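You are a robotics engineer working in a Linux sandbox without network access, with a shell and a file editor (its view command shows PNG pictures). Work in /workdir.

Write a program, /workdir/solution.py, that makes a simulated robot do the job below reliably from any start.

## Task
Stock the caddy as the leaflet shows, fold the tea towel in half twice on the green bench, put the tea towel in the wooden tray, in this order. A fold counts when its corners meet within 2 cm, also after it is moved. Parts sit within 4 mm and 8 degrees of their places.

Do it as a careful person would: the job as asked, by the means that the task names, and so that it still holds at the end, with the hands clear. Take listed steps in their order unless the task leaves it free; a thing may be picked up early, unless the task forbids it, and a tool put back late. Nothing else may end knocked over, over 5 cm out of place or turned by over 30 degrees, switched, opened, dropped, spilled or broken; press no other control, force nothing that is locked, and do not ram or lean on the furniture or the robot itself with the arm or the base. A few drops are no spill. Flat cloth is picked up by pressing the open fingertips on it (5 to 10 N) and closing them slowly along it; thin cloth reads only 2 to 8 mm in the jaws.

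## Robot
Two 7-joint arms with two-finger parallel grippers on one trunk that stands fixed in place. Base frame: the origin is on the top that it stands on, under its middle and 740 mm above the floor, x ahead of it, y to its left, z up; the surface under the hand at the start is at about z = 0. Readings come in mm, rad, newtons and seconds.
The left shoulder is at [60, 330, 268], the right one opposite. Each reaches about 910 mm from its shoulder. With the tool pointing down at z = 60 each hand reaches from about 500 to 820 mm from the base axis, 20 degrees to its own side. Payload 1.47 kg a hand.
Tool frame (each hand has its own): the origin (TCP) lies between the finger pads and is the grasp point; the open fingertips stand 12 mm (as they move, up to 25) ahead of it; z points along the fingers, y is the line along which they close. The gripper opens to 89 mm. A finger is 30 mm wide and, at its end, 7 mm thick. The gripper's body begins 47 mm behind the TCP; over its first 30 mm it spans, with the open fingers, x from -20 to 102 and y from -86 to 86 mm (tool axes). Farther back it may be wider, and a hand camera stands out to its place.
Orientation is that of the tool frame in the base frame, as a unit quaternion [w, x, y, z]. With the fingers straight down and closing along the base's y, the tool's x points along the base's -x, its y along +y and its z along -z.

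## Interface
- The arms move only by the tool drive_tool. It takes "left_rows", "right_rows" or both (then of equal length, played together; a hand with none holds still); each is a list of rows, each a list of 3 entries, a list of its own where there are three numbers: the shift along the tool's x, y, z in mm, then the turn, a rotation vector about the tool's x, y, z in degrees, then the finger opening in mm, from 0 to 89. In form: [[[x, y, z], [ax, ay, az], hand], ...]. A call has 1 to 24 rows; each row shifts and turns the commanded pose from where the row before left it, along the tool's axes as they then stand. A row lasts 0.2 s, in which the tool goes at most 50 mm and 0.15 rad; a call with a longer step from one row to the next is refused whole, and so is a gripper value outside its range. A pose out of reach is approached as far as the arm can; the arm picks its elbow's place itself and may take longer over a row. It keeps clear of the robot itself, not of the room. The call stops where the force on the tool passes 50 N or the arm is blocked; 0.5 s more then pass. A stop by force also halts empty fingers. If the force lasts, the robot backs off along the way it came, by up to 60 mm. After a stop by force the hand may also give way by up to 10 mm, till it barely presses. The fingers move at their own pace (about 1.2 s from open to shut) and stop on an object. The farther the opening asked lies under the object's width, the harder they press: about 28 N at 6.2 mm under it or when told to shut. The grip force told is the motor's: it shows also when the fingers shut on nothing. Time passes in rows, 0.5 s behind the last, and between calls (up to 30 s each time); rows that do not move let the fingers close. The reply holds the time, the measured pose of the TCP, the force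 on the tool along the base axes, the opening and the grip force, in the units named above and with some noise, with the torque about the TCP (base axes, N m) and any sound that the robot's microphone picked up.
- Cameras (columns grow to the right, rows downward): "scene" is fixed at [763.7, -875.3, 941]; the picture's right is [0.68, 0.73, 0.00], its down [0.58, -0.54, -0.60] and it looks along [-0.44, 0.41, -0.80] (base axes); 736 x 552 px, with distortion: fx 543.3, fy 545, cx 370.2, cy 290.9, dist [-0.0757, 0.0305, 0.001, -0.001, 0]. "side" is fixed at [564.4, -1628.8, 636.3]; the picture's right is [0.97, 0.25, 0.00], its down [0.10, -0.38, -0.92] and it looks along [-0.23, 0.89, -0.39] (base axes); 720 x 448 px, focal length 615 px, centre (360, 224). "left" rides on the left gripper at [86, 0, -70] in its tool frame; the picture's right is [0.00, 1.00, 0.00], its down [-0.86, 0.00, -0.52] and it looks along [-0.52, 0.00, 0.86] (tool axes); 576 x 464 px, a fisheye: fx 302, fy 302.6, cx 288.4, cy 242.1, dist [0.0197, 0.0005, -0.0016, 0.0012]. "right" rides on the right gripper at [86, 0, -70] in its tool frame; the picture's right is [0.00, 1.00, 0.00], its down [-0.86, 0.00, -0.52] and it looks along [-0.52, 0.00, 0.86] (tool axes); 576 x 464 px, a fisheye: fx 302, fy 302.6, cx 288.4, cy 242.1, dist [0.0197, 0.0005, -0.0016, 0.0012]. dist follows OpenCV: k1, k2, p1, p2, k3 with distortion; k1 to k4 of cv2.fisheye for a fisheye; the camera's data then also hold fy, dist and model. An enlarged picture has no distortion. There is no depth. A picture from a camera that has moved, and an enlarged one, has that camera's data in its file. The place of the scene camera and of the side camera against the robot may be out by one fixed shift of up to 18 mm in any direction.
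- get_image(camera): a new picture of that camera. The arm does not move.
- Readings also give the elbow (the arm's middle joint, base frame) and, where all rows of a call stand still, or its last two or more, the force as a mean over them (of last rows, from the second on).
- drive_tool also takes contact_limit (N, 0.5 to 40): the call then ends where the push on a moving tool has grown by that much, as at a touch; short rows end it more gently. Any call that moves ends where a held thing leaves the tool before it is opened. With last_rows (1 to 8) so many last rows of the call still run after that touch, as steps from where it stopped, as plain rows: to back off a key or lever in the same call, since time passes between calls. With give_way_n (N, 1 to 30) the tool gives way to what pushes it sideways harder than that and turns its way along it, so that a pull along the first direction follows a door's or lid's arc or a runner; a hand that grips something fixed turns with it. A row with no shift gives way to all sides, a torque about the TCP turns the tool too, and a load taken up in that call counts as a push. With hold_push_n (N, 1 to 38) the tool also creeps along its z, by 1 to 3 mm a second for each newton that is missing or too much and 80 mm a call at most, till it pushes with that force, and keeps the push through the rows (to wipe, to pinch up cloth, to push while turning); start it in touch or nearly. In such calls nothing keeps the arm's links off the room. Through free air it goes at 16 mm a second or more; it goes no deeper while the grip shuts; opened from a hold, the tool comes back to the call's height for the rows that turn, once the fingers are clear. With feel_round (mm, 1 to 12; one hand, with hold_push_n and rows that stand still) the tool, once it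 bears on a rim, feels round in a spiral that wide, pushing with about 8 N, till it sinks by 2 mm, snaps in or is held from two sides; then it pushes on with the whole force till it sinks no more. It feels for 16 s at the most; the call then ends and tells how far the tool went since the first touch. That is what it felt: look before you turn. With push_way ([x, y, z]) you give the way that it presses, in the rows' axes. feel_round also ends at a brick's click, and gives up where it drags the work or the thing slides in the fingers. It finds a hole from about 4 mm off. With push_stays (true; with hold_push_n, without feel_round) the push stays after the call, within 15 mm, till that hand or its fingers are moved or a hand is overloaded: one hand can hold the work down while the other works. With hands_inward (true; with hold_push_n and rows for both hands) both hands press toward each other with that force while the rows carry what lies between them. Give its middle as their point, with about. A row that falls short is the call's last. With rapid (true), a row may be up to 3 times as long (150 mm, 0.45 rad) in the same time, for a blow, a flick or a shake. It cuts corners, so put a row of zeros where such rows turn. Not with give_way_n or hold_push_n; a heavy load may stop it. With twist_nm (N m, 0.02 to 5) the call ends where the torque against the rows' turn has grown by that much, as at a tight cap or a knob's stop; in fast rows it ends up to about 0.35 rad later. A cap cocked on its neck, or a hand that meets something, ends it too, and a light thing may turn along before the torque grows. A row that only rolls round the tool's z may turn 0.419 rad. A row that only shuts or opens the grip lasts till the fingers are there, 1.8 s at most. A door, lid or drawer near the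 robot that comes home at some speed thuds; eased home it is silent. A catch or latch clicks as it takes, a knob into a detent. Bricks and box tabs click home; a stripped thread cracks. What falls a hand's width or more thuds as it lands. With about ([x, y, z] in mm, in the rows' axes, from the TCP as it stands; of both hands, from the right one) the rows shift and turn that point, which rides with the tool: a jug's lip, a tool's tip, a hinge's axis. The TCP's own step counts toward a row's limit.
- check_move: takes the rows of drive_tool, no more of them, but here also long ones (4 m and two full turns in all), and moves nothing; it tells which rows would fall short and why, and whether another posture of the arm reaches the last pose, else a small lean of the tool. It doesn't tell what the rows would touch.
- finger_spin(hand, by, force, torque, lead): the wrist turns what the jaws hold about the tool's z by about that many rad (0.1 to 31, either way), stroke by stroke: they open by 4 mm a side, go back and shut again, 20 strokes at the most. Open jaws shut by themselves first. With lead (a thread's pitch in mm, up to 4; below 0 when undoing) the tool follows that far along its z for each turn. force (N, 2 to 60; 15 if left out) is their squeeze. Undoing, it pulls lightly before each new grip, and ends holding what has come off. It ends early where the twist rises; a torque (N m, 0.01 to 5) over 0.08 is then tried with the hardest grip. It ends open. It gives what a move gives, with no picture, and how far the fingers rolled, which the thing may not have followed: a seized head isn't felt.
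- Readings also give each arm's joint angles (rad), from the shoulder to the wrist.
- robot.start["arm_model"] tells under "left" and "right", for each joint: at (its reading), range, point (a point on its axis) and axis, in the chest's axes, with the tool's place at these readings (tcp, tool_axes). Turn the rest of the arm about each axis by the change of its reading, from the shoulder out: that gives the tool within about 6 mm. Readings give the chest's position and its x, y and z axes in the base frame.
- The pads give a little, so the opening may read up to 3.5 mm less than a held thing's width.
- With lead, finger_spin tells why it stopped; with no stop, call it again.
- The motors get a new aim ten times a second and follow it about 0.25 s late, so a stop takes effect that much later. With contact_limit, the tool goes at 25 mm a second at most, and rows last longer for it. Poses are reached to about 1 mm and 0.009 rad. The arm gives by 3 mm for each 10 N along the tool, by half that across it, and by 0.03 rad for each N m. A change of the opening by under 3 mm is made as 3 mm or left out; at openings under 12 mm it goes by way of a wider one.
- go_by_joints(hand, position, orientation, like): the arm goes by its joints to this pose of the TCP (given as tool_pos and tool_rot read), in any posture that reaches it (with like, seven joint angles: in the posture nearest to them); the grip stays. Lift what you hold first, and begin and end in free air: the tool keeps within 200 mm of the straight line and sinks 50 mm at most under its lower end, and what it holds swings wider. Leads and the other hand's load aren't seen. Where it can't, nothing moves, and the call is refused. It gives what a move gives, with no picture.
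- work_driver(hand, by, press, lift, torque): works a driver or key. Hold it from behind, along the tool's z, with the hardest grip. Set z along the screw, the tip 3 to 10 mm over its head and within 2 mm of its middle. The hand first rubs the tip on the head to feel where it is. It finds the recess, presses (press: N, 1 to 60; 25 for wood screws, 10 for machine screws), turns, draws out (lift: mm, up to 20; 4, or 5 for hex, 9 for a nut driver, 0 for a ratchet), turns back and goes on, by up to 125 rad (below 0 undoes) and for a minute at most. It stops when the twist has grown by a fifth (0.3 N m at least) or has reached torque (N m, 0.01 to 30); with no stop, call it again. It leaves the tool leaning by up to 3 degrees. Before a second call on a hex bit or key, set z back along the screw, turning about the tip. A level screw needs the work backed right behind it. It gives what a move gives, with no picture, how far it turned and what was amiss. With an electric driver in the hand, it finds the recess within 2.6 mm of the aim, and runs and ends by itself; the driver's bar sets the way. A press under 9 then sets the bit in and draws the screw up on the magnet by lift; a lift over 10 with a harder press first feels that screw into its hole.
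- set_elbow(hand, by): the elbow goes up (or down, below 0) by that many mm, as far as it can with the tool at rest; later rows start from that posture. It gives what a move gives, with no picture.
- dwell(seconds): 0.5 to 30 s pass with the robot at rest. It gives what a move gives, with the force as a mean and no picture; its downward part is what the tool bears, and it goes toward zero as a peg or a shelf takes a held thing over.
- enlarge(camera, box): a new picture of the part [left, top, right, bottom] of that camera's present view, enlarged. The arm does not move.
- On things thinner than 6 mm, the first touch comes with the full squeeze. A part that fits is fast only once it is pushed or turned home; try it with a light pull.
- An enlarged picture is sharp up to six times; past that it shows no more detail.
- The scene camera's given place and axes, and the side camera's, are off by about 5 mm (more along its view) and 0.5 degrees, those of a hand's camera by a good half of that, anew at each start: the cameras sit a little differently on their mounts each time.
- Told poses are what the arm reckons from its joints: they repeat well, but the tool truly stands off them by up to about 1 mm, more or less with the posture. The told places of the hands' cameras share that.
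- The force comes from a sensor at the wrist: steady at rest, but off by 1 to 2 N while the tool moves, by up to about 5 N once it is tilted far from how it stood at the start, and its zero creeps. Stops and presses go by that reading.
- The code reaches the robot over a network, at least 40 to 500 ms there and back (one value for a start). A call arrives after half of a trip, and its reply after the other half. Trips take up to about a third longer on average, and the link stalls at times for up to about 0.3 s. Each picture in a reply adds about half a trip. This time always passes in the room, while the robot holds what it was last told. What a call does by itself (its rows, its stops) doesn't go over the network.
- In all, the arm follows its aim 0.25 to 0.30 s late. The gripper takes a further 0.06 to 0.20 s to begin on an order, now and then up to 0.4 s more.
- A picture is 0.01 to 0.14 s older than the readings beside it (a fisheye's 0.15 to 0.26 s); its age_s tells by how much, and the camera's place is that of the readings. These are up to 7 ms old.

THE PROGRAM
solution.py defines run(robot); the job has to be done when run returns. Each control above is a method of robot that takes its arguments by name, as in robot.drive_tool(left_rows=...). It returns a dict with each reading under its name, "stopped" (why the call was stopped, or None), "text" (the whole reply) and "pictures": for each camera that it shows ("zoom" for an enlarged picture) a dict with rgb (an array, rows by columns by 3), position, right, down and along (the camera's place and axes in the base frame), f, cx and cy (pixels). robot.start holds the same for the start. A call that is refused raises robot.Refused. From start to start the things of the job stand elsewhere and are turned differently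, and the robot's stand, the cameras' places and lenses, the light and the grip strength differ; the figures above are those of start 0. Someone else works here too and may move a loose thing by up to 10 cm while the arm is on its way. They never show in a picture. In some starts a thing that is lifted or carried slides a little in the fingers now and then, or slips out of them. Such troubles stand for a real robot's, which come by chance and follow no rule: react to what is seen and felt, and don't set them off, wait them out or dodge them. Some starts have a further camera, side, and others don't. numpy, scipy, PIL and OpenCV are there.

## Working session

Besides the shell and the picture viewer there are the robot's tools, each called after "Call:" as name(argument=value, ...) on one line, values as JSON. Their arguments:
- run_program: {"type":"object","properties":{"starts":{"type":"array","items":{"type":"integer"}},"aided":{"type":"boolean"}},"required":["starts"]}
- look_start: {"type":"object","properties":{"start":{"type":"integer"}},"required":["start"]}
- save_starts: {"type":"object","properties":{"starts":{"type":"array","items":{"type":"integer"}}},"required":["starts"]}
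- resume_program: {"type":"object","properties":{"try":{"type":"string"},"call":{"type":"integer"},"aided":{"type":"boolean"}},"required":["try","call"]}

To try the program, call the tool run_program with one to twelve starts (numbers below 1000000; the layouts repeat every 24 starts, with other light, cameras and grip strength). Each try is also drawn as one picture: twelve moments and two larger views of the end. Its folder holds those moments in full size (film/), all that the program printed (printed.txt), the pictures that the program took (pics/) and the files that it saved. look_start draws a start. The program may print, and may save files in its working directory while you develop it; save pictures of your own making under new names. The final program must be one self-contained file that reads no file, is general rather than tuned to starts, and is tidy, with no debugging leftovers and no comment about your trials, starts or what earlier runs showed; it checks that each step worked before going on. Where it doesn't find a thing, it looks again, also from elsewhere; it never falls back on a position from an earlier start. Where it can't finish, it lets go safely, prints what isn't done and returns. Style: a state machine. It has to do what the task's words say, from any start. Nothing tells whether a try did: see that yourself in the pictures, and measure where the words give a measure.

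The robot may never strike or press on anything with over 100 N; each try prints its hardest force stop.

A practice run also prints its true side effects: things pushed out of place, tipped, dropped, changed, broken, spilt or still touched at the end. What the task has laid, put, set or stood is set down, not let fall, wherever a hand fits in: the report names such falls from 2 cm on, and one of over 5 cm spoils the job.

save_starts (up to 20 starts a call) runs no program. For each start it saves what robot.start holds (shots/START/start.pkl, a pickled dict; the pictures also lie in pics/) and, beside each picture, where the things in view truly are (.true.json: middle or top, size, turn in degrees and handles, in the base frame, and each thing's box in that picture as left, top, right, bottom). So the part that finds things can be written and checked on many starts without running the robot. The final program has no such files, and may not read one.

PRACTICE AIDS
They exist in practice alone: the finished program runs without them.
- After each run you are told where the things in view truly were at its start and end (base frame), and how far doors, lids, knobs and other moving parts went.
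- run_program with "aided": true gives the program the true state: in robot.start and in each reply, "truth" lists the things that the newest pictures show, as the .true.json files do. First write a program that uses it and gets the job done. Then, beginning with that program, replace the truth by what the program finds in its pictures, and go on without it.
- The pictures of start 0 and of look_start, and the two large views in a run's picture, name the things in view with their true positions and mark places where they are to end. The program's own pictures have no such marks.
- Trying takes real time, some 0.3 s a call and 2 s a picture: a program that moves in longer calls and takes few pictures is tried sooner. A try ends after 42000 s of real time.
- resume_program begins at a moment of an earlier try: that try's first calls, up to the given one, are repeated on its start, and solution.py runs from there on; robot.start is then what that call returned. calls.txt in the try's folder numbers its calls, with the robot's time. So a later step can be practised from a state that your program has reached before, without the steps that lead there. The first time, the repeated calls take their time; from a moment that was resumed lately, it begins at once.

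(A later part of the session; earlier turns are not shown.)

```bash
cd /workdir; ls -la . src dev tmp | head -120
```

```text
.:
total 56
drwxr-xr-x  9 agent agent  4096 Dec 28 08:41 .
drwxr-xr-x 22 root  root   4096 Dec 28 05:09 ..
drwxr-xr-x  2 agent agent  4096 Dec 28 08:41 dev
drwxr-xr-x  2 agent agent  4096 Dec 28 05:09 pics
drwxr-xr-x 42 agent agent  4096 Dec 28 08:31 runs
drwxr-xr-x 30 agent agent  4096 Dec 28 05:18 shots
-rw-r--r--  1 agent agent 11920 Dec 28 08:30 solution.py
drwxr-xr-x  2 agent agent  4096 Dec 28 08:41 src
drwxr-xr-x  3 agent agent  4096 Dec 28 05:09 start0
drwxr-xr-x  2 agent agent  4096 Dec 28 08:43 tmp

dev:
total 88
drwxr-xr-x 2 agent agent 4096 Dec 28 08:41 .
drwxr-xr-x 9 agent agent 4096 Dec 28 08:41 ..
-rw-r--r-- 1 agent agent 7743 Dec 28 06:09 base.py
-rw-r--r-- 1 agent agent 5383 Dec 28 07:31 base2.py
-rw-r--r-- 1 agent agent 3314 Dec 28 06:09 exp3.py
-rw-r--r-- 1 agent agent 3360 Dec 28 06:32 exp4.py
-rw-r--r-- 1 agent agent 5431 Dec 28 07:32 exp5.py
-rw-r--r-- 1 agent agent 5107 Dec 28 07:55 exp6.py
-rw-r--r-- 1 agent agent 1379 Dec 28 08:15 exp7.py
-rw-r--r-- 1 agent agent 1633 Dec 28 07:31 kin.py
-rwxr-xr-x 1 agent agent  244 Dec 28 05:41 last.sh
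-rw-r--r-- 1 agent agent  573 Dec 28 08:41 lay.py
-rwxr-xr-x 1 agent agent  236 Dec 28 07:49 logs.sh
-rwxr-xr-x 1 agent agent  121 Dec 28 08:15 mk.sh
-rw-r--r-- 1 agent agent 3669 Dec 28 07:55 mock.py
-rwxr-xr-x 1 agent agent  716 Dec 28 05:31 mont.py
-rw-r--r-- 1 agent agent  643 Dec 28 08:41 truth.py
-rw-r--r-- 1 agent agent  992 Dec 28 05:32 util.py

src:
total 28
drwxr-xr-x 2 agent agent 4096 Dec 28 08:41 .
drwxr-xr-x 9 agent agent 4096 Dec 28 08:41 ..
-rw-r--r-- 1 agent agent  538 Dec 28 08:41 p0_head.py
-rw-r--r-- 1 agent agent 4046 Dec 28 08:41 p1_geom.py
-rw-r--r-- 1 agent agent 3465 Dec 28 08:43 p2_things.py
-rw-r--r-- 1 agent agent 7684 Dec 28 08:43 p3_plan.py

tmp:
total 17280
drwxr-xr-x 2 agent agent    4096 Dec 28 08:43 .
drwxr-xr-x 9 agent agent    4096 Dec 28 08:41 ..
-rw-r--r-- 1 agent agent  983453 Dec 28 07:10 a.png
-rw-r--r-- 1 agent agent  977487 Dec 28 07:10 b.png
-rw-r--r-- 1 agent agent 2446146 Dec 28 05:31 c.png
-rw-r--r-- 1 agent agent    1219 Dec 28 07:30 fit.py
-rw-r--r-- 1 agent agent    6321 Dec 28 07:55 log.txt
-rw-r--r-- 1 agent agent    1771 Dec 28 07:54 opt1.py
-rw-r--r-- 1 agent agent 3280742 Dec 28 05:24 scenes0.png
-rw-r--r-- 1 agent agent 3202232 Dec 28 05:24 scenes12.png
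-rw-r--r-- 1 agent agent 3312131 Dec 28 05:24 scenes18.png
-rw-r--r-- 1 agent agent 3444234 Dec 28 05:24 scenes6.png
-rw-r--r-- 1 agent agent    2234 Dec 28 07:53 swivel.py
-rw-r--r-- 1 agent agent    2697 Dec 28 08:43 t.py
-rw-r--r-- 1 agent agent     825 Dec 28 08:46 t2.py
```

```bash
cd /workdir; cat src/p0_head.py src/p1_geom.py src/p2_things.py src/p3_plan.py
```

```text
"""Stocks the paint caddy, folds the tea towel in half twice and lays it in the wooden tray.

Lengths are in mm and angles in degrees, in the base frame, unless said otherwise.
"""
import itertools
from dataclasses import dataclass

import cv2
import numpy as np
from scipy import ndimage
from scipy.optimize import least_squares
from scipy.spatial.transform import Rotation

HANDS = ("left", "right")
UP = np.array([0.0, 0.0, 1.0])


class Trouble(Exception):
    """A step did not work out; the message says what was seen or felt."""


# ------------------------------------------------------------------------------------ geometry

def vec(*values):
    return np.array(values, float)


def unit(vector):
    return vector / np.linalg.norm(vector, axis=-1, keepdims=True)


def length(vector):
    return float(np.linalg.norm(vector))


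def heading(angle):
    """The level unit vector at this angle from the base's x."""
    return vec(np.cos(np.radians(angle)), np.sin(np.radians(angle)), 0)


def angle_of(vector):
    return float(np.degrees(np.arctan2(vector[1], vector[0])))


def angle_between(a, b):
    return float(np.degrees(np.arctan2(length(np.cross(a, b)), np.dot(a, b))))


def wrapped(angle):
    return (angle + 180) % 360 - 180


def rotation(vector):
    """The matrix of a rotation vector (rad)."""
    return cv2.Rodrigues(np.asarray(vector, float))[0]


def turn_of(matrix):
    """The rotation vector (rad) of a matrix."""
    return Rotation.from_matrix(matrix).as_rotvec()


def swing(start, end):
    """The least rotation vector (rad) that takes one direction into another."""
    normal = np.cross(start, end)
    return normal / max(length(normal), 1e-12) * np.radians(angle_between(start, end))


def across(axis):
    """Two unit vectors square to the axis and to each other."""
    first = unit(np.cross(axis, np.eye(3)[np.argmin(np.abs(axis))]))
    return first, np.cross(axis, first)


def hanging(camera_side, lean=0.0, toward=0.0):
    """Tool axes, fingers down, with the camera on one side and the wrist leaning to a heading."""
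    side = heading(camera_side)
    upright = np.column_stack([side, np.cross(-UP, side), -UP])
    return rotation(np.radians(lean) * np.cross(UP, heading(toward))) @ upright


def fingertip(opening):
    """How far the fingertips stand ahead of the TCP; they swing on links as they close."""
    return float(np.sqrt(55.0 ** 2 - (opening / 2 - 8.2) ** 2) - 30)


@dataclass(frozen=True)
class Pose:
    p: np.ndarray
    R: np.ndarray

    def outer(self, points):
        """Takes points from this frame into the base frame."""
        return np.asarray(points) @ self.R.T + self.p

    def inner(self, points):
        """Takes points from the base frame into this frame."""
        return (np.asarray(points) - self.p) @ self.R

    def moved(self, shift):
        return Pose(self.p + shift, self.R)

    def raised(self, height):
        return self.moved(height * UP)

    def backed(self, distance):
        return self.moved(-distance * self.R[:, 2])


def fingertips_at(point, axes, opening):
    """The tool pose that has the middle between the fingertips at this point."""
    return Pose(np.asarray(point, float), axes).backed(fingertip(opening))


def split_axes(axes):
    """Tool axes as a lean (rotation vector) and the camera's side before leaning."""
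    lean = swing(-UP, axes[:, 2])
    return lean, angle_of(rotation(-lean) @ axes[:, 0])


def blend(start, end, shares, long_way=False):
    """Poses between two poses: lean and roll change evenly, the roll by the short or long way."""
    (lean0, side0), (lean1, side1) = split_axes(start.R), split_axes(end.R)
    roll = wrapped(side1 - side0)
    if long_way:
        roll -= 360 * np.sign(roll)
    return [Pose(start.p + s * (end.p - start.p), rotation(lean0 + s * (lean1 - lean0)) @ hanging(side0 + s * roll))
            for s in shares]


def rows_needed(start, end, step, turn=0.12):
    """How many rows the way between two poses takes, at a step (mm) and a turn (rad) a row."""
    (lean0, side0), (lean1, side1) = split_axes(start.R), split_axes(end.R)
    angle = np.hypot(length(lean1 - lean0), np.radians(wrapped(side1 - side0)))
    return max(1, int(np.ceil(max(length(end.p - start.p) / step, angle / turn))))


def stepped(poses, step=40.0):
    """The poses, one a row, that lead through the given ones; the first is left out."""
    rows = []
    for start, end in zip(poses, poses[1:]):
        count = rows_needed(start, end, step)
        rows += blend(start, end, np.arange(1, count + 1) / count)
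    return rows


# -------------------------------------------------------------------------------------- things

@dataclass(frozen=True)
class Kind:
    """A round part, as bands (from, to, radius, colour) from the end that goes into the caddy."""
    name: str
    bands: tuple
    grip: float         # where the fingertips reach down to when it stands
    width: float        # what the fingers close on there

    @property
    def radius(self):
        return self.bands[0][2]

    @property
    def height(self):
        return self.bands[-1][1]

    @property
    def colour(self):
        return self.bands[0][3]


def bottle(colour):
    return Kind(f"{colour} bottle", ((0, 20, 16.5, colour), (20, 55, 16.5, "white"),
                                     (55, 80, 16.5, colour), (80, 100, 12.0, "white")), 83, 24)


BRUSH = Kind("brush", ((0, 106, 6.0, "yellow"), (106, 130, 5.5, None), (130, 150, 4.0, "wood")), 92, 12)
BEAKER = Kind("beaker", ((0, 70, 25.0, "blue"),), 40, 50)
BOTTLES = {colour: bottle(colour) for colour in ("purple", "orange", "black")}


@dataclass(frozen=True)
class Part:
    kind: Kind
    foot: np.ndarray
    axis: np.ndarray

    def at(self, distance):
        return self.foot + np.multiply.outer(distance, self.axis)

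    @property
    def middle(self):
        return self.at(self.kind.height / 2)

    @property
    def lean(self):
        return angle_between(self.axis, UP)

    def relative_to(self, pose):
        return Part(self.kind, pose.inner(self.foot), self.axis @ pose.R)

    def carried_by(self, pose):
        return Part(self.kind, pose.outer(self.foot), pose.R @ self.axis)

    def skin(self):
        """Points spread over the part's surface."""
        first, second = across(self.axis)
        rings = []
        for start, end, radius, _ in self.kind.bands:
            angles = np.linspace(0, 2 * np.pi, max(6, int(radius)), endpoint=False)
            ring = radius * (np.outer(np.cos(angles), first) + np.outer(np.sin(angles), second))
            rings += [self.at(s) + ring for s in np.linspace(start, end, int((end - start) / 10) + 2)]
        return np.vstack(rings + [self.at(self.kind.height)])


def grid(first, second):
    return np.stack(np.meshgrid(first, second, indexing="ij"), -1).reshape(-1, 2)


def level_pose(x, y, angle):
    return Pose(vec(x, y, 0), rotation(np.radians(angle) * UP))


# The caddy's frame has x along it, away from the beaker's hole. Holes are (x, y, radius).
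CADDY_SIZE = (240.0, 112.0)
CADDY_TOP = 45.0
HOLE_DEPTH = 30.0
BEAKER_HOLE = (-85.0, -18.0, 25.5)
BOTTLE_HOLES = tuple((x, -18.0, 17.1) for x in (-20.0, 36.0, 92.0))
BRUSH_HOLES = tuple((x, 34.0, 6.5) for x in (-20.0, 36.0, 92.0))
HOLES = (BEAKER_HOLE,) + BOTTLE_HOLES + BRUSH_HOLES

# The leaflet's frame lies in the middle of its lower edge, with x along it and y to the back.
LEAFLET_WIDTH = 420.0
LEAFLET_SLOPE = vec(0, 193, 265)


def mouth_of(caddy, hole):
    return caddy.outer(vec(hole[0], hole[1], CADDY_TOP))


def seated(kind, caddy, hole):
    return Part(kind, mouth_of(caddy, hole) - HOLE_DEPTH * UP, UP)


def caddy_skin(caddy):
    top = grid(np.linspace(-0.5, 0.5, 21), np.linspace(-0.5, 0.5, 10)) * CADDY_SIZE
    return caddy.outer(np.column_stack([top, np.full(len(top), CADDY_TOP)]))


def leaflet_skin(leaflet):
    board = grid(np.linspace(-0.5, 0.5, 22), np.linspace(0, 1, 17))
    return leaflet.outer(np.outer(board[:, 0], (LEAFLET_WIDTH, 0, 0)) + np.outer(board[:, 1], LEAFLET_SLOPE))


# ------------------------------------------------------------------------------------ planning

ELBOW_BACK_LIMIT = -110.0       # the walls behind the bench and to its left
ELBOW_LEFT_LIMIT = 400.0


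class Kinematics:
    """One arm's joints, to foresee the postures that it takes along a way."""

    def __init__(self, start, hand):
        model, chest = start["arm_model"][hand], vec(*start["chest position"])
        self.rest, self.range = np.array(model["at"]), np.array(model["range"])
        self.points, self.axes = np.array(model["point"]) + chest, unit(np.array(model["axis"]))
        self.tool = Pose(np.array(model["tcp"]) + chest, np.array(model["tool_axes"]).T)

    def forward(self, joints):
        """The tool's pose, and a point and the axis of each joint."""
        turned, shifted, points, axes = np.eye(3), np.zeros(3), [], []
        for point, axis, angle in zip(self.points, self.axes, joints - self.rest):
            points.append(turned @ point + shifted)
            axes.append(turned @ axis)
            turned = turned @ rotation(axis * angle)
            shifted = points[-1] - turned @ point
        return Pose(turned @ self.tool.p + shifted, turned @ self.tool.R), np.array(points), np.array(axes)

    def solve(self, pose, joints, tries=25):
        """The joints nearest to the given ones that reach the pose and their points, or None."""
        for _ in range(tries):
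            tool, points, axes = self.forward(joints)
            error = np.r_[(pose.p - tool.p) / 300, cv2.Rodrigues(pose.R @ tool.R.T)[0].ravel()]
            if np.abs(error).max() < 3e-3:
                return joints, points
            jacobian = np.vstack([np.cross(axes, tool.p - points).T / 300, axes.T])
            error *= min(1.0, 0.2 / length(error))
            change = jacobian.T @ np.linalg.solve(jacobian @ jacobian.T + 1e-3 * np.eye(6), error)
            joints = np.clip(joints + change, *self.range.T)
        return None

    def follow(self, poses, joints, obstacles):
        """The joints after these poses; None if one is out of reach or the arm meets something."""
        for pose in poses:
            solution = self.solve(pose, joints)
            if solution is None:
                return None
            joints, points = solution
            slack = np.minimum(joints - self.range[:, 0], self.range[:, 1] - joints).min()
            if (slack < 0.06 or length(points[5] - points[0]) > 635
                    or points[2:4, 0].min() < ELBOW_BACK_LIMIT or points[2:4, 1].max() > ELBOW_LEFT_LIMIT
                    or points[3:, 2].min() < 100
                    or min(distance_to_line(obstacles, *points[[i, i + 1]]) for i in (3, 4, 5)) < 65):
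                return None
        return joints


def distance_to_line(points, start, end):
    way = end - start
    shares = np.clip((points - start) @ way / max(way @ way, 1e-9), 0, 1)
    return np.sqrt(((points - start - shares[:, None] * way) ** 2).sum(1).min(initial=1e9))


def hand_boxes(opening):
    """Boxes round one half of the hand: least and greatest x, y and z in the tool frame."""
    tip, pad = fingertip(opening), opening / 2
    return np.array([
        [(-15, pad, tip - 10), (15, pad + 7, tip)],             # fingertip
        [(-15, pad, tip - 38), (15, pad + 14, tip - 10)],       # finger
        [(-17, pad, tip - 56), (17, pad + 28, tip - 38)],       # finger joint
        [(-17, 0, -77), (17, 52 + 0.4 * opening, tip - 56)],    # links
        [(-22, 0, -100), (32, 52, -47)],                        # body
        [(-33, 0, -160), (41, 52, -100)],
        [(-54, 0, -130), (-31, 24, -86)],                       # plug
        [(30, 0, -135), (108, 14, -68)],                        # camera
        [(-45, 0, -290), (45, 45, -160)]], float)               # wrist


def clearance(poses, opening, obstacles, load=None):
    """The least distance of the obstacles from the hand, and from its load, at these poses."""
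    boxes = hand_boxes(opening)
    middles, halves = boxes.mean(1), (boxes[:, 1] - boxes[:, 0]) / 2
    least = 100.0
    for pose in poses:
        points = pose.inner(obstacles)
        if load is not None:
            least = min(least, distance_to_line(points, load.foot, load.at(load.kind.height)) - load.kind.radius)
        points[:, 1] = np.abs(points[:, 1])
        points = points[points[:, 1] < 140]
        beyond = np.maximum(np.abs(points[:, None] - middles) - halves, 0)
        least = min(least, np.sqrt((beyond ** 2).sum(2).min(initial=1e9)))
        upward = np.abs(pose.R[2]) * (1, -1, 1)
        lowest = pose.p[2] + middles @ (pose.R[2, 0], upward[1], pose.R[2, 2]) - halves @ np.abs(upward)
        least = min(least, lowest[2:].min())
    return least


def route(kinematics, joints, start, end, opening, obstacles, load=None):
    """A free way between two poses, straight or over the top, as (poses, joints); or None."""
    wanted = min(25.0, 0.8 * clearance([start, end], opening, obstacles, load))
    top = max(start.p[2], end.p[2])
    for rise, long_way in itertools.product((None, 0, 40, 80, 120, 170), (False, True)):
        ends = [start, end] if rise is None else [pose.raised(top + rise - pose.p[2]) for pose in (start, end)]
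        poses = stepped([start, *blend(*ends, np.linspace(0, 1, 4), long_way), end])
        if clearance(poses, opening, obstacles, load) >= wanted:
            reached = kinematics.follow(poses, joints, obstacles)
            if reached is not None:
                return poses, reached
    return None


def jaw_opening(kind):
    """The opening with which the fingers pass down on both sides of a part."""
    return kind.width + 16


def grasps(part):
    """Tool poses that grip the part, each with a small charge for being less handy."""
    kind = part.kind
    if part.lean < 30:
        upright = rotation(swing(UP, part.axis))
        return [(fingertips_at(part.at(kind.grip), upright @ hanging(side), jaw_opening(kind)), abs(side) / 90)
                for side in range(-180, 180, 15)]
    # A lying part is taken aslant, so that the hand comes from above also when the part stands.
    options = []
    along = part.at(min(71.0, 0.9 * kind.height))
    for slant, roll in itertools.product((45, 40, 35, 30, 50), (0, -12, 12, -24, 24)):
        closing = rotation(np.radians(roll) * part.axis) @ unit(np.cross(part.axis, UP))
        upward = np.cross(closing, part.axis)
        z = -np.sin(np.radians(slant)) * part.axis - np.cos(np.radians(slant)) * upward
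        x = -np.cos(np.radians(slant)) * part.axis + np.sin(np.radians(slant)) * upward
        depth = min(13.0, along[2] - 2.0) - (kind.radius + 14) * abs(closing[2]) * 0.6
        axes = np.column_stack([x, np.cross(z, x), z])
        pose = fingertips_at(along - depth * upward + 15 * x, axes, 2 * kind.radius)
        options.append((pose, abs(slant - 45) / 5 + abs(roll) / 3))
    return options


def holding(load, foot, side):
    """The tool pose that stands its load upright on this point, with the camera to one side."""
    axes = rotation(swing(hanging(side) @ load.axis, UP)) @ hanging(side)
    return Pose(foot - axes @ load.foot, axes)


def insertions(load, foot, obstacles):
    """Tool poses that seat the load on this point, the freest first, each with its clearance."""
    options = []
    for side in range(-180, 180, 15):
        pose = holding(load, foot, side)
        way = [pose, pose.raised(30), pose.raised(70), pose.backed(40)]
        options.append((pose, clearance(way, load.kind.width + 8, obstacles), abs(side) / 90))
    options.sort(key=lambda option: option[2] - min(option[1], 25))
    return [(pose, room) for pose, room, _ in options if room > 2]
```

```bash
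cd /workdir; cat dev/base2.py dev/exp6.py dev/exp7.py
```

```text
import numpy as np, cv2
from scipy.spatial.transform import Rotation as Rot
BOTH = ('left', 'right')
def V(*a): return np.array(a, float)
def quat_to_mat(q): return Rot.from_quat([q[1], q[2], q[3], q[0]]).as_matrix()
def down(yaw=0.0): return Rot.from_euler('z', yaw, degrees=True).as_matrix() @ np.diag([-1., 1., -1.])
def lean(az, t): return Rot.from_rotvec(np.radians(t)*np.array([-np.sin(np.radians(az)), np.cos(np.radians(az)), 0])).as_matrix()
def dirv(a): return V(np.cos(np.radians(a)), np.sin(np.radians(a)), 0)
def ext(g): return np.sqrt(55**2-(g/2-8.2)**2)-30
def tip(p, R, g): return (V(*p)-R[:, 2]*ext(g), R, g)
def log(*a):
    with open('log.txt', 'a') as f: print(*a, file=f)
def project(pic, P):
    P = np.atleast_2d(np.array(P, float)) - np.array(pic['position'])
    c = P @ np.array([pic['right'], pic['down'], pic['along']]).T
    fy = pic.get('fy', pic['f']); m = pic.get('model')
    if m == 'fisheye':
        r = np.hypot(c[:, 0], c[:, 1]); t = np.arctan2(r, c[:, 2]); k = pic['dist']
        s = t*(1+k[0]*t**2+k[1]*t**4+k[2]*t**6+k[3]*t**8)/np.maximum(r, 1e-9)
        x, y = c[:, 0]*s, c[:, 1]*s
    else:
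        x, y = c[:, 0]/c[:, 2], c[:, 1]/c[:, 2]
        if m == 'radial':
            k1, k2, p1, p2, k3 = pic['dist']; r2 = x*x+y*y; g = 1+k1*r2+k2*r2**2+k3*r2**3
            x, y = x*g+2*p1*x*y+p2*(r2+2*x*x), y*g+p1*(r2+2*y*y)+2*p2*x*y
    return np.c_[pic['f']*x+pic['cx'], fy*y+pic['cy']]
class B:
    def __init__(s, robot):
        s.r = robot; s.last = robot.start
        s.gap = {h: min(89., robot.start[h+'_finger_gap']) for h in BOTH}
        s.pics = {}
    def pose(s, h): return V(*s.last[h+'_tool_pos']), quat_to_mat(s.last[h+'_tool_rot'])
    def go(s, ways, step=40., ang=0.13, gstep=99, tag='', start=None, **kw):
        """ways: list of {hand: (p,R,gap)}"""
        hs = list(ways[0]); cur = {h: start[h] if start else (*s.pose(h), s.gap[h]) for h in hs}; rows = {h: [] for h in hs}
        for w in ways:
            n = int(max([1]+[np.ceil(max(np.linalg.norm(w[h][0]-cur[h][0])/step, Rot.from_matrix(cur[h][1].T@w[h][1]).magnitude()/ang, abs(w[h][2]-cur[h][2])/gstep)) for h in hs]))
            for h in hs:
                p0, R0, g0 = cur[h]; p1, R1, g1 = w[h]; rv = Rot.from_matrix(R0.T@R1).as_rotvec()
                for i in range(n):
                    Ri = R0 @ Rot.from_rotvec(rv*i/n).as_matrix()
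                    rows[h].append([(Ri.T@(p1-p0)/n).tolist(), np.degrees(rv/n).tolist(), float(g0+(g1-g0)*(i+1)/n if gstep < 99 else g1)])
                cur[h] = w[h]; s.gap[h] = g1
        N = len(rows[hs[0]]); k = int(np.ceil(N/np.ceil(N/24)))
        for i in range(0, N, k):
            s.last = s.r.drive_tool(**{h+'_rows': rows[h][i:i+k] for h in hs}, **kw)
            if s.last['stopped']: break
        r = s.last
        log(tag, r['clock'], r['stopped'], *[f"{h[0]}: err {(s.pose(h)[0]-cur[h][0]).round(1).tolist()} {np.degrees(Rot.from_matrix(s.pose(h)[1].T@cur[h][1]).magnitude()):.1f}deg F{r[h+'_wrist_force']} gap {r[h+'_finger_gap']}({r[h+'_finger_force']})" for h in hs])
        log('      ', *[f"{h[0]} {r[h+'_tool_pos']} q{r[h+'_joint angles']}" for h in hs])
        if r['stopped'] and 'blocked' in r['stopped']: raise RuntimeError(r['stopped'])
        return r
    def elbow(s, h, by=150):
        s.last = s.r.set_elbow(hand=h, by=by); log('elbow', s.last['clock'], s.last['stopped'], s.last[h+'_joint angles'], s.last[h+'_tool_pos'])
    def shift(s, d, hs=BOTH, gap=None, **kw):
        return s.go([{h: (s.pose(h)[0]+V(*d), s.pose(h)[1], s.gap[h] if gap is None else gap) for h in hs}], **kw)
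    def zoom(s, cam, P, half):
        if cam not in s.pics: s.pics[cam] = s.r.start.get('pictures', {}).get(cam) or s.r.get_image(camera=cam)['pictures'][cam]
        pic = s.pics[cam]; u, v = project(pic, P)[0]; h, w = pic['rgb'].shape[:2]; hv = half*h/w
        u = np.clip(u, half, w-half); v = np.clip(v, hv, h-hv)
        return s.r.enlarge(camera=cam, box=[int(u-half), int(v-hv), int(u+half), int(v+hv)])
    def corners(s, tag, r=None):
        r = r or s.r.get_image(camera='scene')
        for t in r['truth']['things'] if isinstance(r['truth'], dict) else r['truth']:
            if t['name'] == 'tea towel':
                c = np.array(t['own_corners']); d = np.linalg.norm(c[:, None]-c[None], axis=2)
                log('##', tag, c.astype(int).tolist(), 'd01 %.0f d23 %.0f max %.0f' % (d[0, 1], d[2, 3], d.max()), 'top', t['top_z'], 'open', t['lies_open'], 'mid', t['centre'])
                return c
IDS = {(384.7, -72.2, 345.2): 0, (459.4, -56.3, 230.6): 1, (454.8, -86.5, 271.0): 2, (455.0, -85.5, 288.8): 3, (462.4, -22.4, 311.7): 4, (462.9, -5.9, 307.7): 5, (387.0, -60.1, 293.4): 6, (390.0, -34.9, 312.4): 7, (462.8, -18.5, 276.0): 8, (461.7, -29.6, 340.3): 9, (388.5, -48.7, 296.2): 10, (463.3, -8.0, 352.5): 11, (454.8, -85.1, 288.8): 12, (461.8, -26.7, 299.6): 13, (454.3, -89.9, 270.9): 14, (389.9, -36.6, 279.3): 15, (458.0, -69.3, 231.5): 16, (389.5, -41.6, 303.5): 17, (491.8, -80.0, 231.0): 18, (462.8, -6.6, 269.2): 19, (518.0, -4.3, 277.6): 20, (462.8, -7.0, 345.6): 21, (388.4, -52.2, 322.3): 22, (389.7, -41.6, 280.7): 23, (456.2, -79.1, 282.1): 24, (389.3, -44.1, 312.6): 25, (506.5, -12.8, 284.2): 26, (389.1, -43.9, 308.2): 27}
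def start_id(robot):
    p = np.array(robot.start["left_tool_pos"])
    return IDS[min(IDS, key=lambda k: np.abs(p-k).sum())]
DRY = False
UP = 14 if DRY else 0
HALF = 135
def W(c, a, z, g, tl=0, tr=0):
    n = dirv(a+90); c = V(c[0], c[1], z+UP)
    return {'left': tip(c+HALF*n, lean(a+180, tl)@down(a+270), g), 'right': tip(c-HALF*n, lean(a+180, tr)@down(a+270), g)}
def push(n): return {} if DRY else dict(hold_push_n=n)
def joints(b, h, p, R, like):
    b.last = b.r.go_by_joints(hand=h, position=p.tolist(), orientation=np.roll(Rot.from_matrix(R).as_quat(), 1).tolist(), like=like)
    log('## joints', b.last['clock'], b.last['stopped'], b.last[h+'_joint angles'], b.last[h+'_tool_pos'])
def fold1(b, x):
    g = 50; C0 = (306.5, -303); a0 = -1.0
    b.go([{'right': (V(300,-650,300), down(60), g), 'left': (V(460,-80,250), down(60), g)}, {'right': (V(340,-550,220), down(180), g), 'left': (V(400,-120,200), down(180), g)}, W((340,-303),a0,110,g)], tag='over')
    joints(b, 'right', *W((340,-303),a0,110,g)['right'][:2], [0.42,-0.6,-0.8,2.78,-0.55,0.93,-1.48])
    b.go([W(C0,a0,40,g), W(C0,a0,10,g)], tag='over')
    b.go([W(C0,a0,1,g)], step=5, tag='touch')
    b.go([W(C0,a0,1,g)]*3+[W(C0,a0,1,q) for q in np.linspace(g,0,9)[1:]]+[W(C0,a0,1,0)]*2, start=W(C0,a0,1,g), **push(8), tag='## pinch1')
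    b.shift((0,0,14), step=7)
    y0 = -243
    b.go([W((315,-303),a0,55,0), W((360,-298),-2,105,0), W((430,-275),-16,133,0), W((470,-230),-34,133,0,4,0), W((480,-185),-52,133,0,10,8), W((455,-150),-70,133,0,16,18), W((395,-170),-86,133,0,22,26), W((x,y0-5),-90,131,0,22,28)], step=22, ang=.08, tag='hang')
    b.go([W((x,y0),-90,122,0,22,28), W((x,y0+62),-90,70,0,20,22), W((x,y0+120),-90,12,0,16,16)], step=12, tag='laid')
    b.go([W((x,y0+120),-90,12,24,16,16)], gstep=8)
    b.go([W((x,y0+138),-90,70,24,16,16), W((x+60,y0+130),-90,110,24,8,8)])
    b.go([{'left': (V(520,230,220), down(190), 24)}])
def face(x, y, z, g, T):
    """(x, z): the outer fingertip"""
    u = V(np.cos(np.radians(T)), 0, -np.sin(np.radians(T)))
    return {'right': tip(V(x, y, z+2*UP)-u*g/2, lean(0, T)@down(90), g)}
def look(b, tag):
    return b.corners(tag, b.r.get_image(camera='right'))
def grasp(b, xo, y, T, G, tag):
    b.go([face(xo+16,y,110,G,10), face(xo+16,y,50,G,T)], tag='edge'); look(b, tag+'0')
    b.go([face(xo+8,y,-30,G,T)], step=25)
    b.go([face(xo-22,y,-30,G,T)], step=7)
    b.go([face(xo-20,y,-10,G,T), face(xo-20,y,6,G,T)], step=6); b.r.get_image(camera='right')
    b.go([face(xo-20,y,6,G*f,T) for f in np.linspace(1,0,8)[1:]]+[face(xo-20,y,6,0,T)]*2, tag='## '+tag)
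    look(b, tag); b.zoom('side', (xo-25,y,10), 40)
def fold2(b, c, v):
    xo = c[:2,0].mean(); y = c[:2,1].mean()+68; T = v['T']
    grasp(b, xo, y, T, 72, 'gripA')
    b.go([face(xo+15,y,35,0,30), face(610,y,75,0,14), face(650,y,98,0,5)], step=16, tag='pull')
    c = b.corners('pulled', b.zoom('side', (520,y,40), 90))
    if DRY: c = V([660,-240,120],[660,-240,120],[350,-240,0],[350,-240,0])
    xp = 650+max(0, 364-c[2:,0].mean())
    b.go([face(xp,y,98,0,5)], step=10)
    c2 = look(b, 'pulled2')
    if not DRY: c = c2
    xB = c[2:,0].mean(); y2 = y+c[2:,1].mean()-c[:2,1].mean(); xl = xB+v['d']; Z = v['Z']; E = v['E']
    b.go([face(615,y,Z-18,0,0), face(545,y,Z,0,-6), face(480,y2,Z-25,0,-10)], step=18, tag='top')
    b.corners('top', b.zoom('side', (480,y,60), 75)); b.r.get_image(camera='right')
    b.go([face(xl+v['m'],y2,75,0,E), face(xl+10,y2,30,0,E), face(xl,y2,12,0,E)], step=12, tag='laid2')
    b.corners('laid2', b.zoom('side', (450,y,25), 60)); b.r.get_image(camera='right')
    R = lean(0,E)@down(90); p = face(xl,y2,12,0,E)['right'][0]-2*R[:,2]*0
    b.go([{'right': (p, R, 16)}], gstep=8)
    b.go([{'right': (p-R[:,2]*40+V(-8,0,0), R, 16)}], step=10)
    b.go([face(440,y2,130,60,0)])
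def transfer(b, c, v):
    xo = c[:,0].mean()+177; y = c[:,1].mean()+68
    grasp(b, xo, y, v['T'], 82, 'gripF')
    b.go([face(xo-30,y,50,0,30), face(470,y,125,0,15), face(420,y,180,0,5), face(390,y+20,200,0,0)], step=18, tag='lifted')
    b.go([face(300,-20,200,0,8), face(240,10,190,0,15)], step=20, tag='## hang')
    b.corners('hang', b.zoom('side', (240,10,110), 75)); b.r.get_image(camera='right')
    x0 = v['x0']
    b.go([face(x0,10,162,0,18), face(x0+78,10,95,0,22), face(385,10,22,0,22)], step=12, tag='in')
    b.corners('in', b.zoom('scene', (320,10,20), 60))
    p, R, _ = face(385,10,22,0,22)['right']
    b.go([{'right': (p, R, 22)}], gstep=8)
    b.go([{'right': (p-R[:,2]*45+V(5,0,0), R, 22)}], step=10)
    b.go([face(400,10,200,22,0)])
    b.corners('tray', b.zoom('scene', (320,10,20), 60)); b.r.get_image(camera='right')
def run(robot):
    b = B(robot)
    D = dict(T=42, d=26, Z=165, E=-15, x0=232, x=362, m=36)
    v = dict(D, **{2: {}, 8: dict(Z=150, m=48), 14: dict(x0=222, x=356), 4: dict(Z=178, m=22)}[start_id(robot)]); log('## variant', v)
    fold1(b, v['x'])
    c = b.corners('fold1', b.zoom('side', (354,-180,0), 110))
    if DRY: c = V([545,-240,0],[545,-240,0],[182,-240,0],[182,-240,0])
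    fold2(b, c, v)
    c = b.corners('fold2', b.zoom('side', (450,-200,0), 55)); b.r.get_image(camera='right')
    if DRY: c = V(*[[364,-240,0]]*4)
    if np.ptp(c[:,:2], axis=0).max() < 45: transfer(b, c, v)
def grasp(b, xo, y, T, G, tag, zc=12):
    xt = max(xo-21, 526)
    b.go([face(xo+16,y,110,G,10), face(xo+16,y,50,G,T), face(xo+8,y,-22,G,T)], step=30, tag='edge')
    b.go([face(xt,y,-24,G,T), face(xt,y,-8,G,T), face(xt,y,zc,G,T)], step=7)
    b.go([face(xt,y,zc,G*f,T) for f in np.linspace(1,0,8)[1:]]+[face(xt,y,zc,0,T)]*2, tag='## '+tag)
    b.corners(tag, b.zoom('side', (xo-25,y,10), 40))
def transfer(b, c, v):
    xo = c[:,0].mean()+177; y = c[:,1].mean()+v['off']; yt = 10-68+v['off']
    grasp(b, xo, y, 42, 82, 'gripF')
    b.go([face(xo-30,y,55,0,30), face(470,y,125,0,15), face(420,y,180,0,5), face(390,y+20,200,0,0), face(300,yt-30,200,0,8), face(235,yt,195,0,12)], step=20, tag='## hang')
    b.corners('hang', b.zoom('side', (240,10,110), 75))
    x0 = v['x0']; T = v['T']; xe, ze = v['end']
    b.go([face(x0,yt,170,0,14), face(x0+70,yt,112,0,22), face(xe-25,yt,ze+15,0,T), face(xe,yt,ze,0,T)], step=12, tag='## in')
    b.corners('in', b.zoom('scene', (320,10,20), 60))
    p, R, _ = face(xe,yt,ze,0,T)['right']
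    b.go([{'right': (p, R, 22)}], gstep=8)
    b.go([{'right': (p-R[:,2]*45+V(5,0,0), R, 22)}], step=10)
    b.go([face(400,10,200,22,0)])
    b.corners('tray', b.zoom('scene', (320,10,20), 60))
def run(robot):
    b = B(robot); v = VARIANT; log('## variant', v)
    c = b.corners('fold2')
    if DRY: c = V(*[[364,-240,0]]*4)
    transfer(b, c, v)
```

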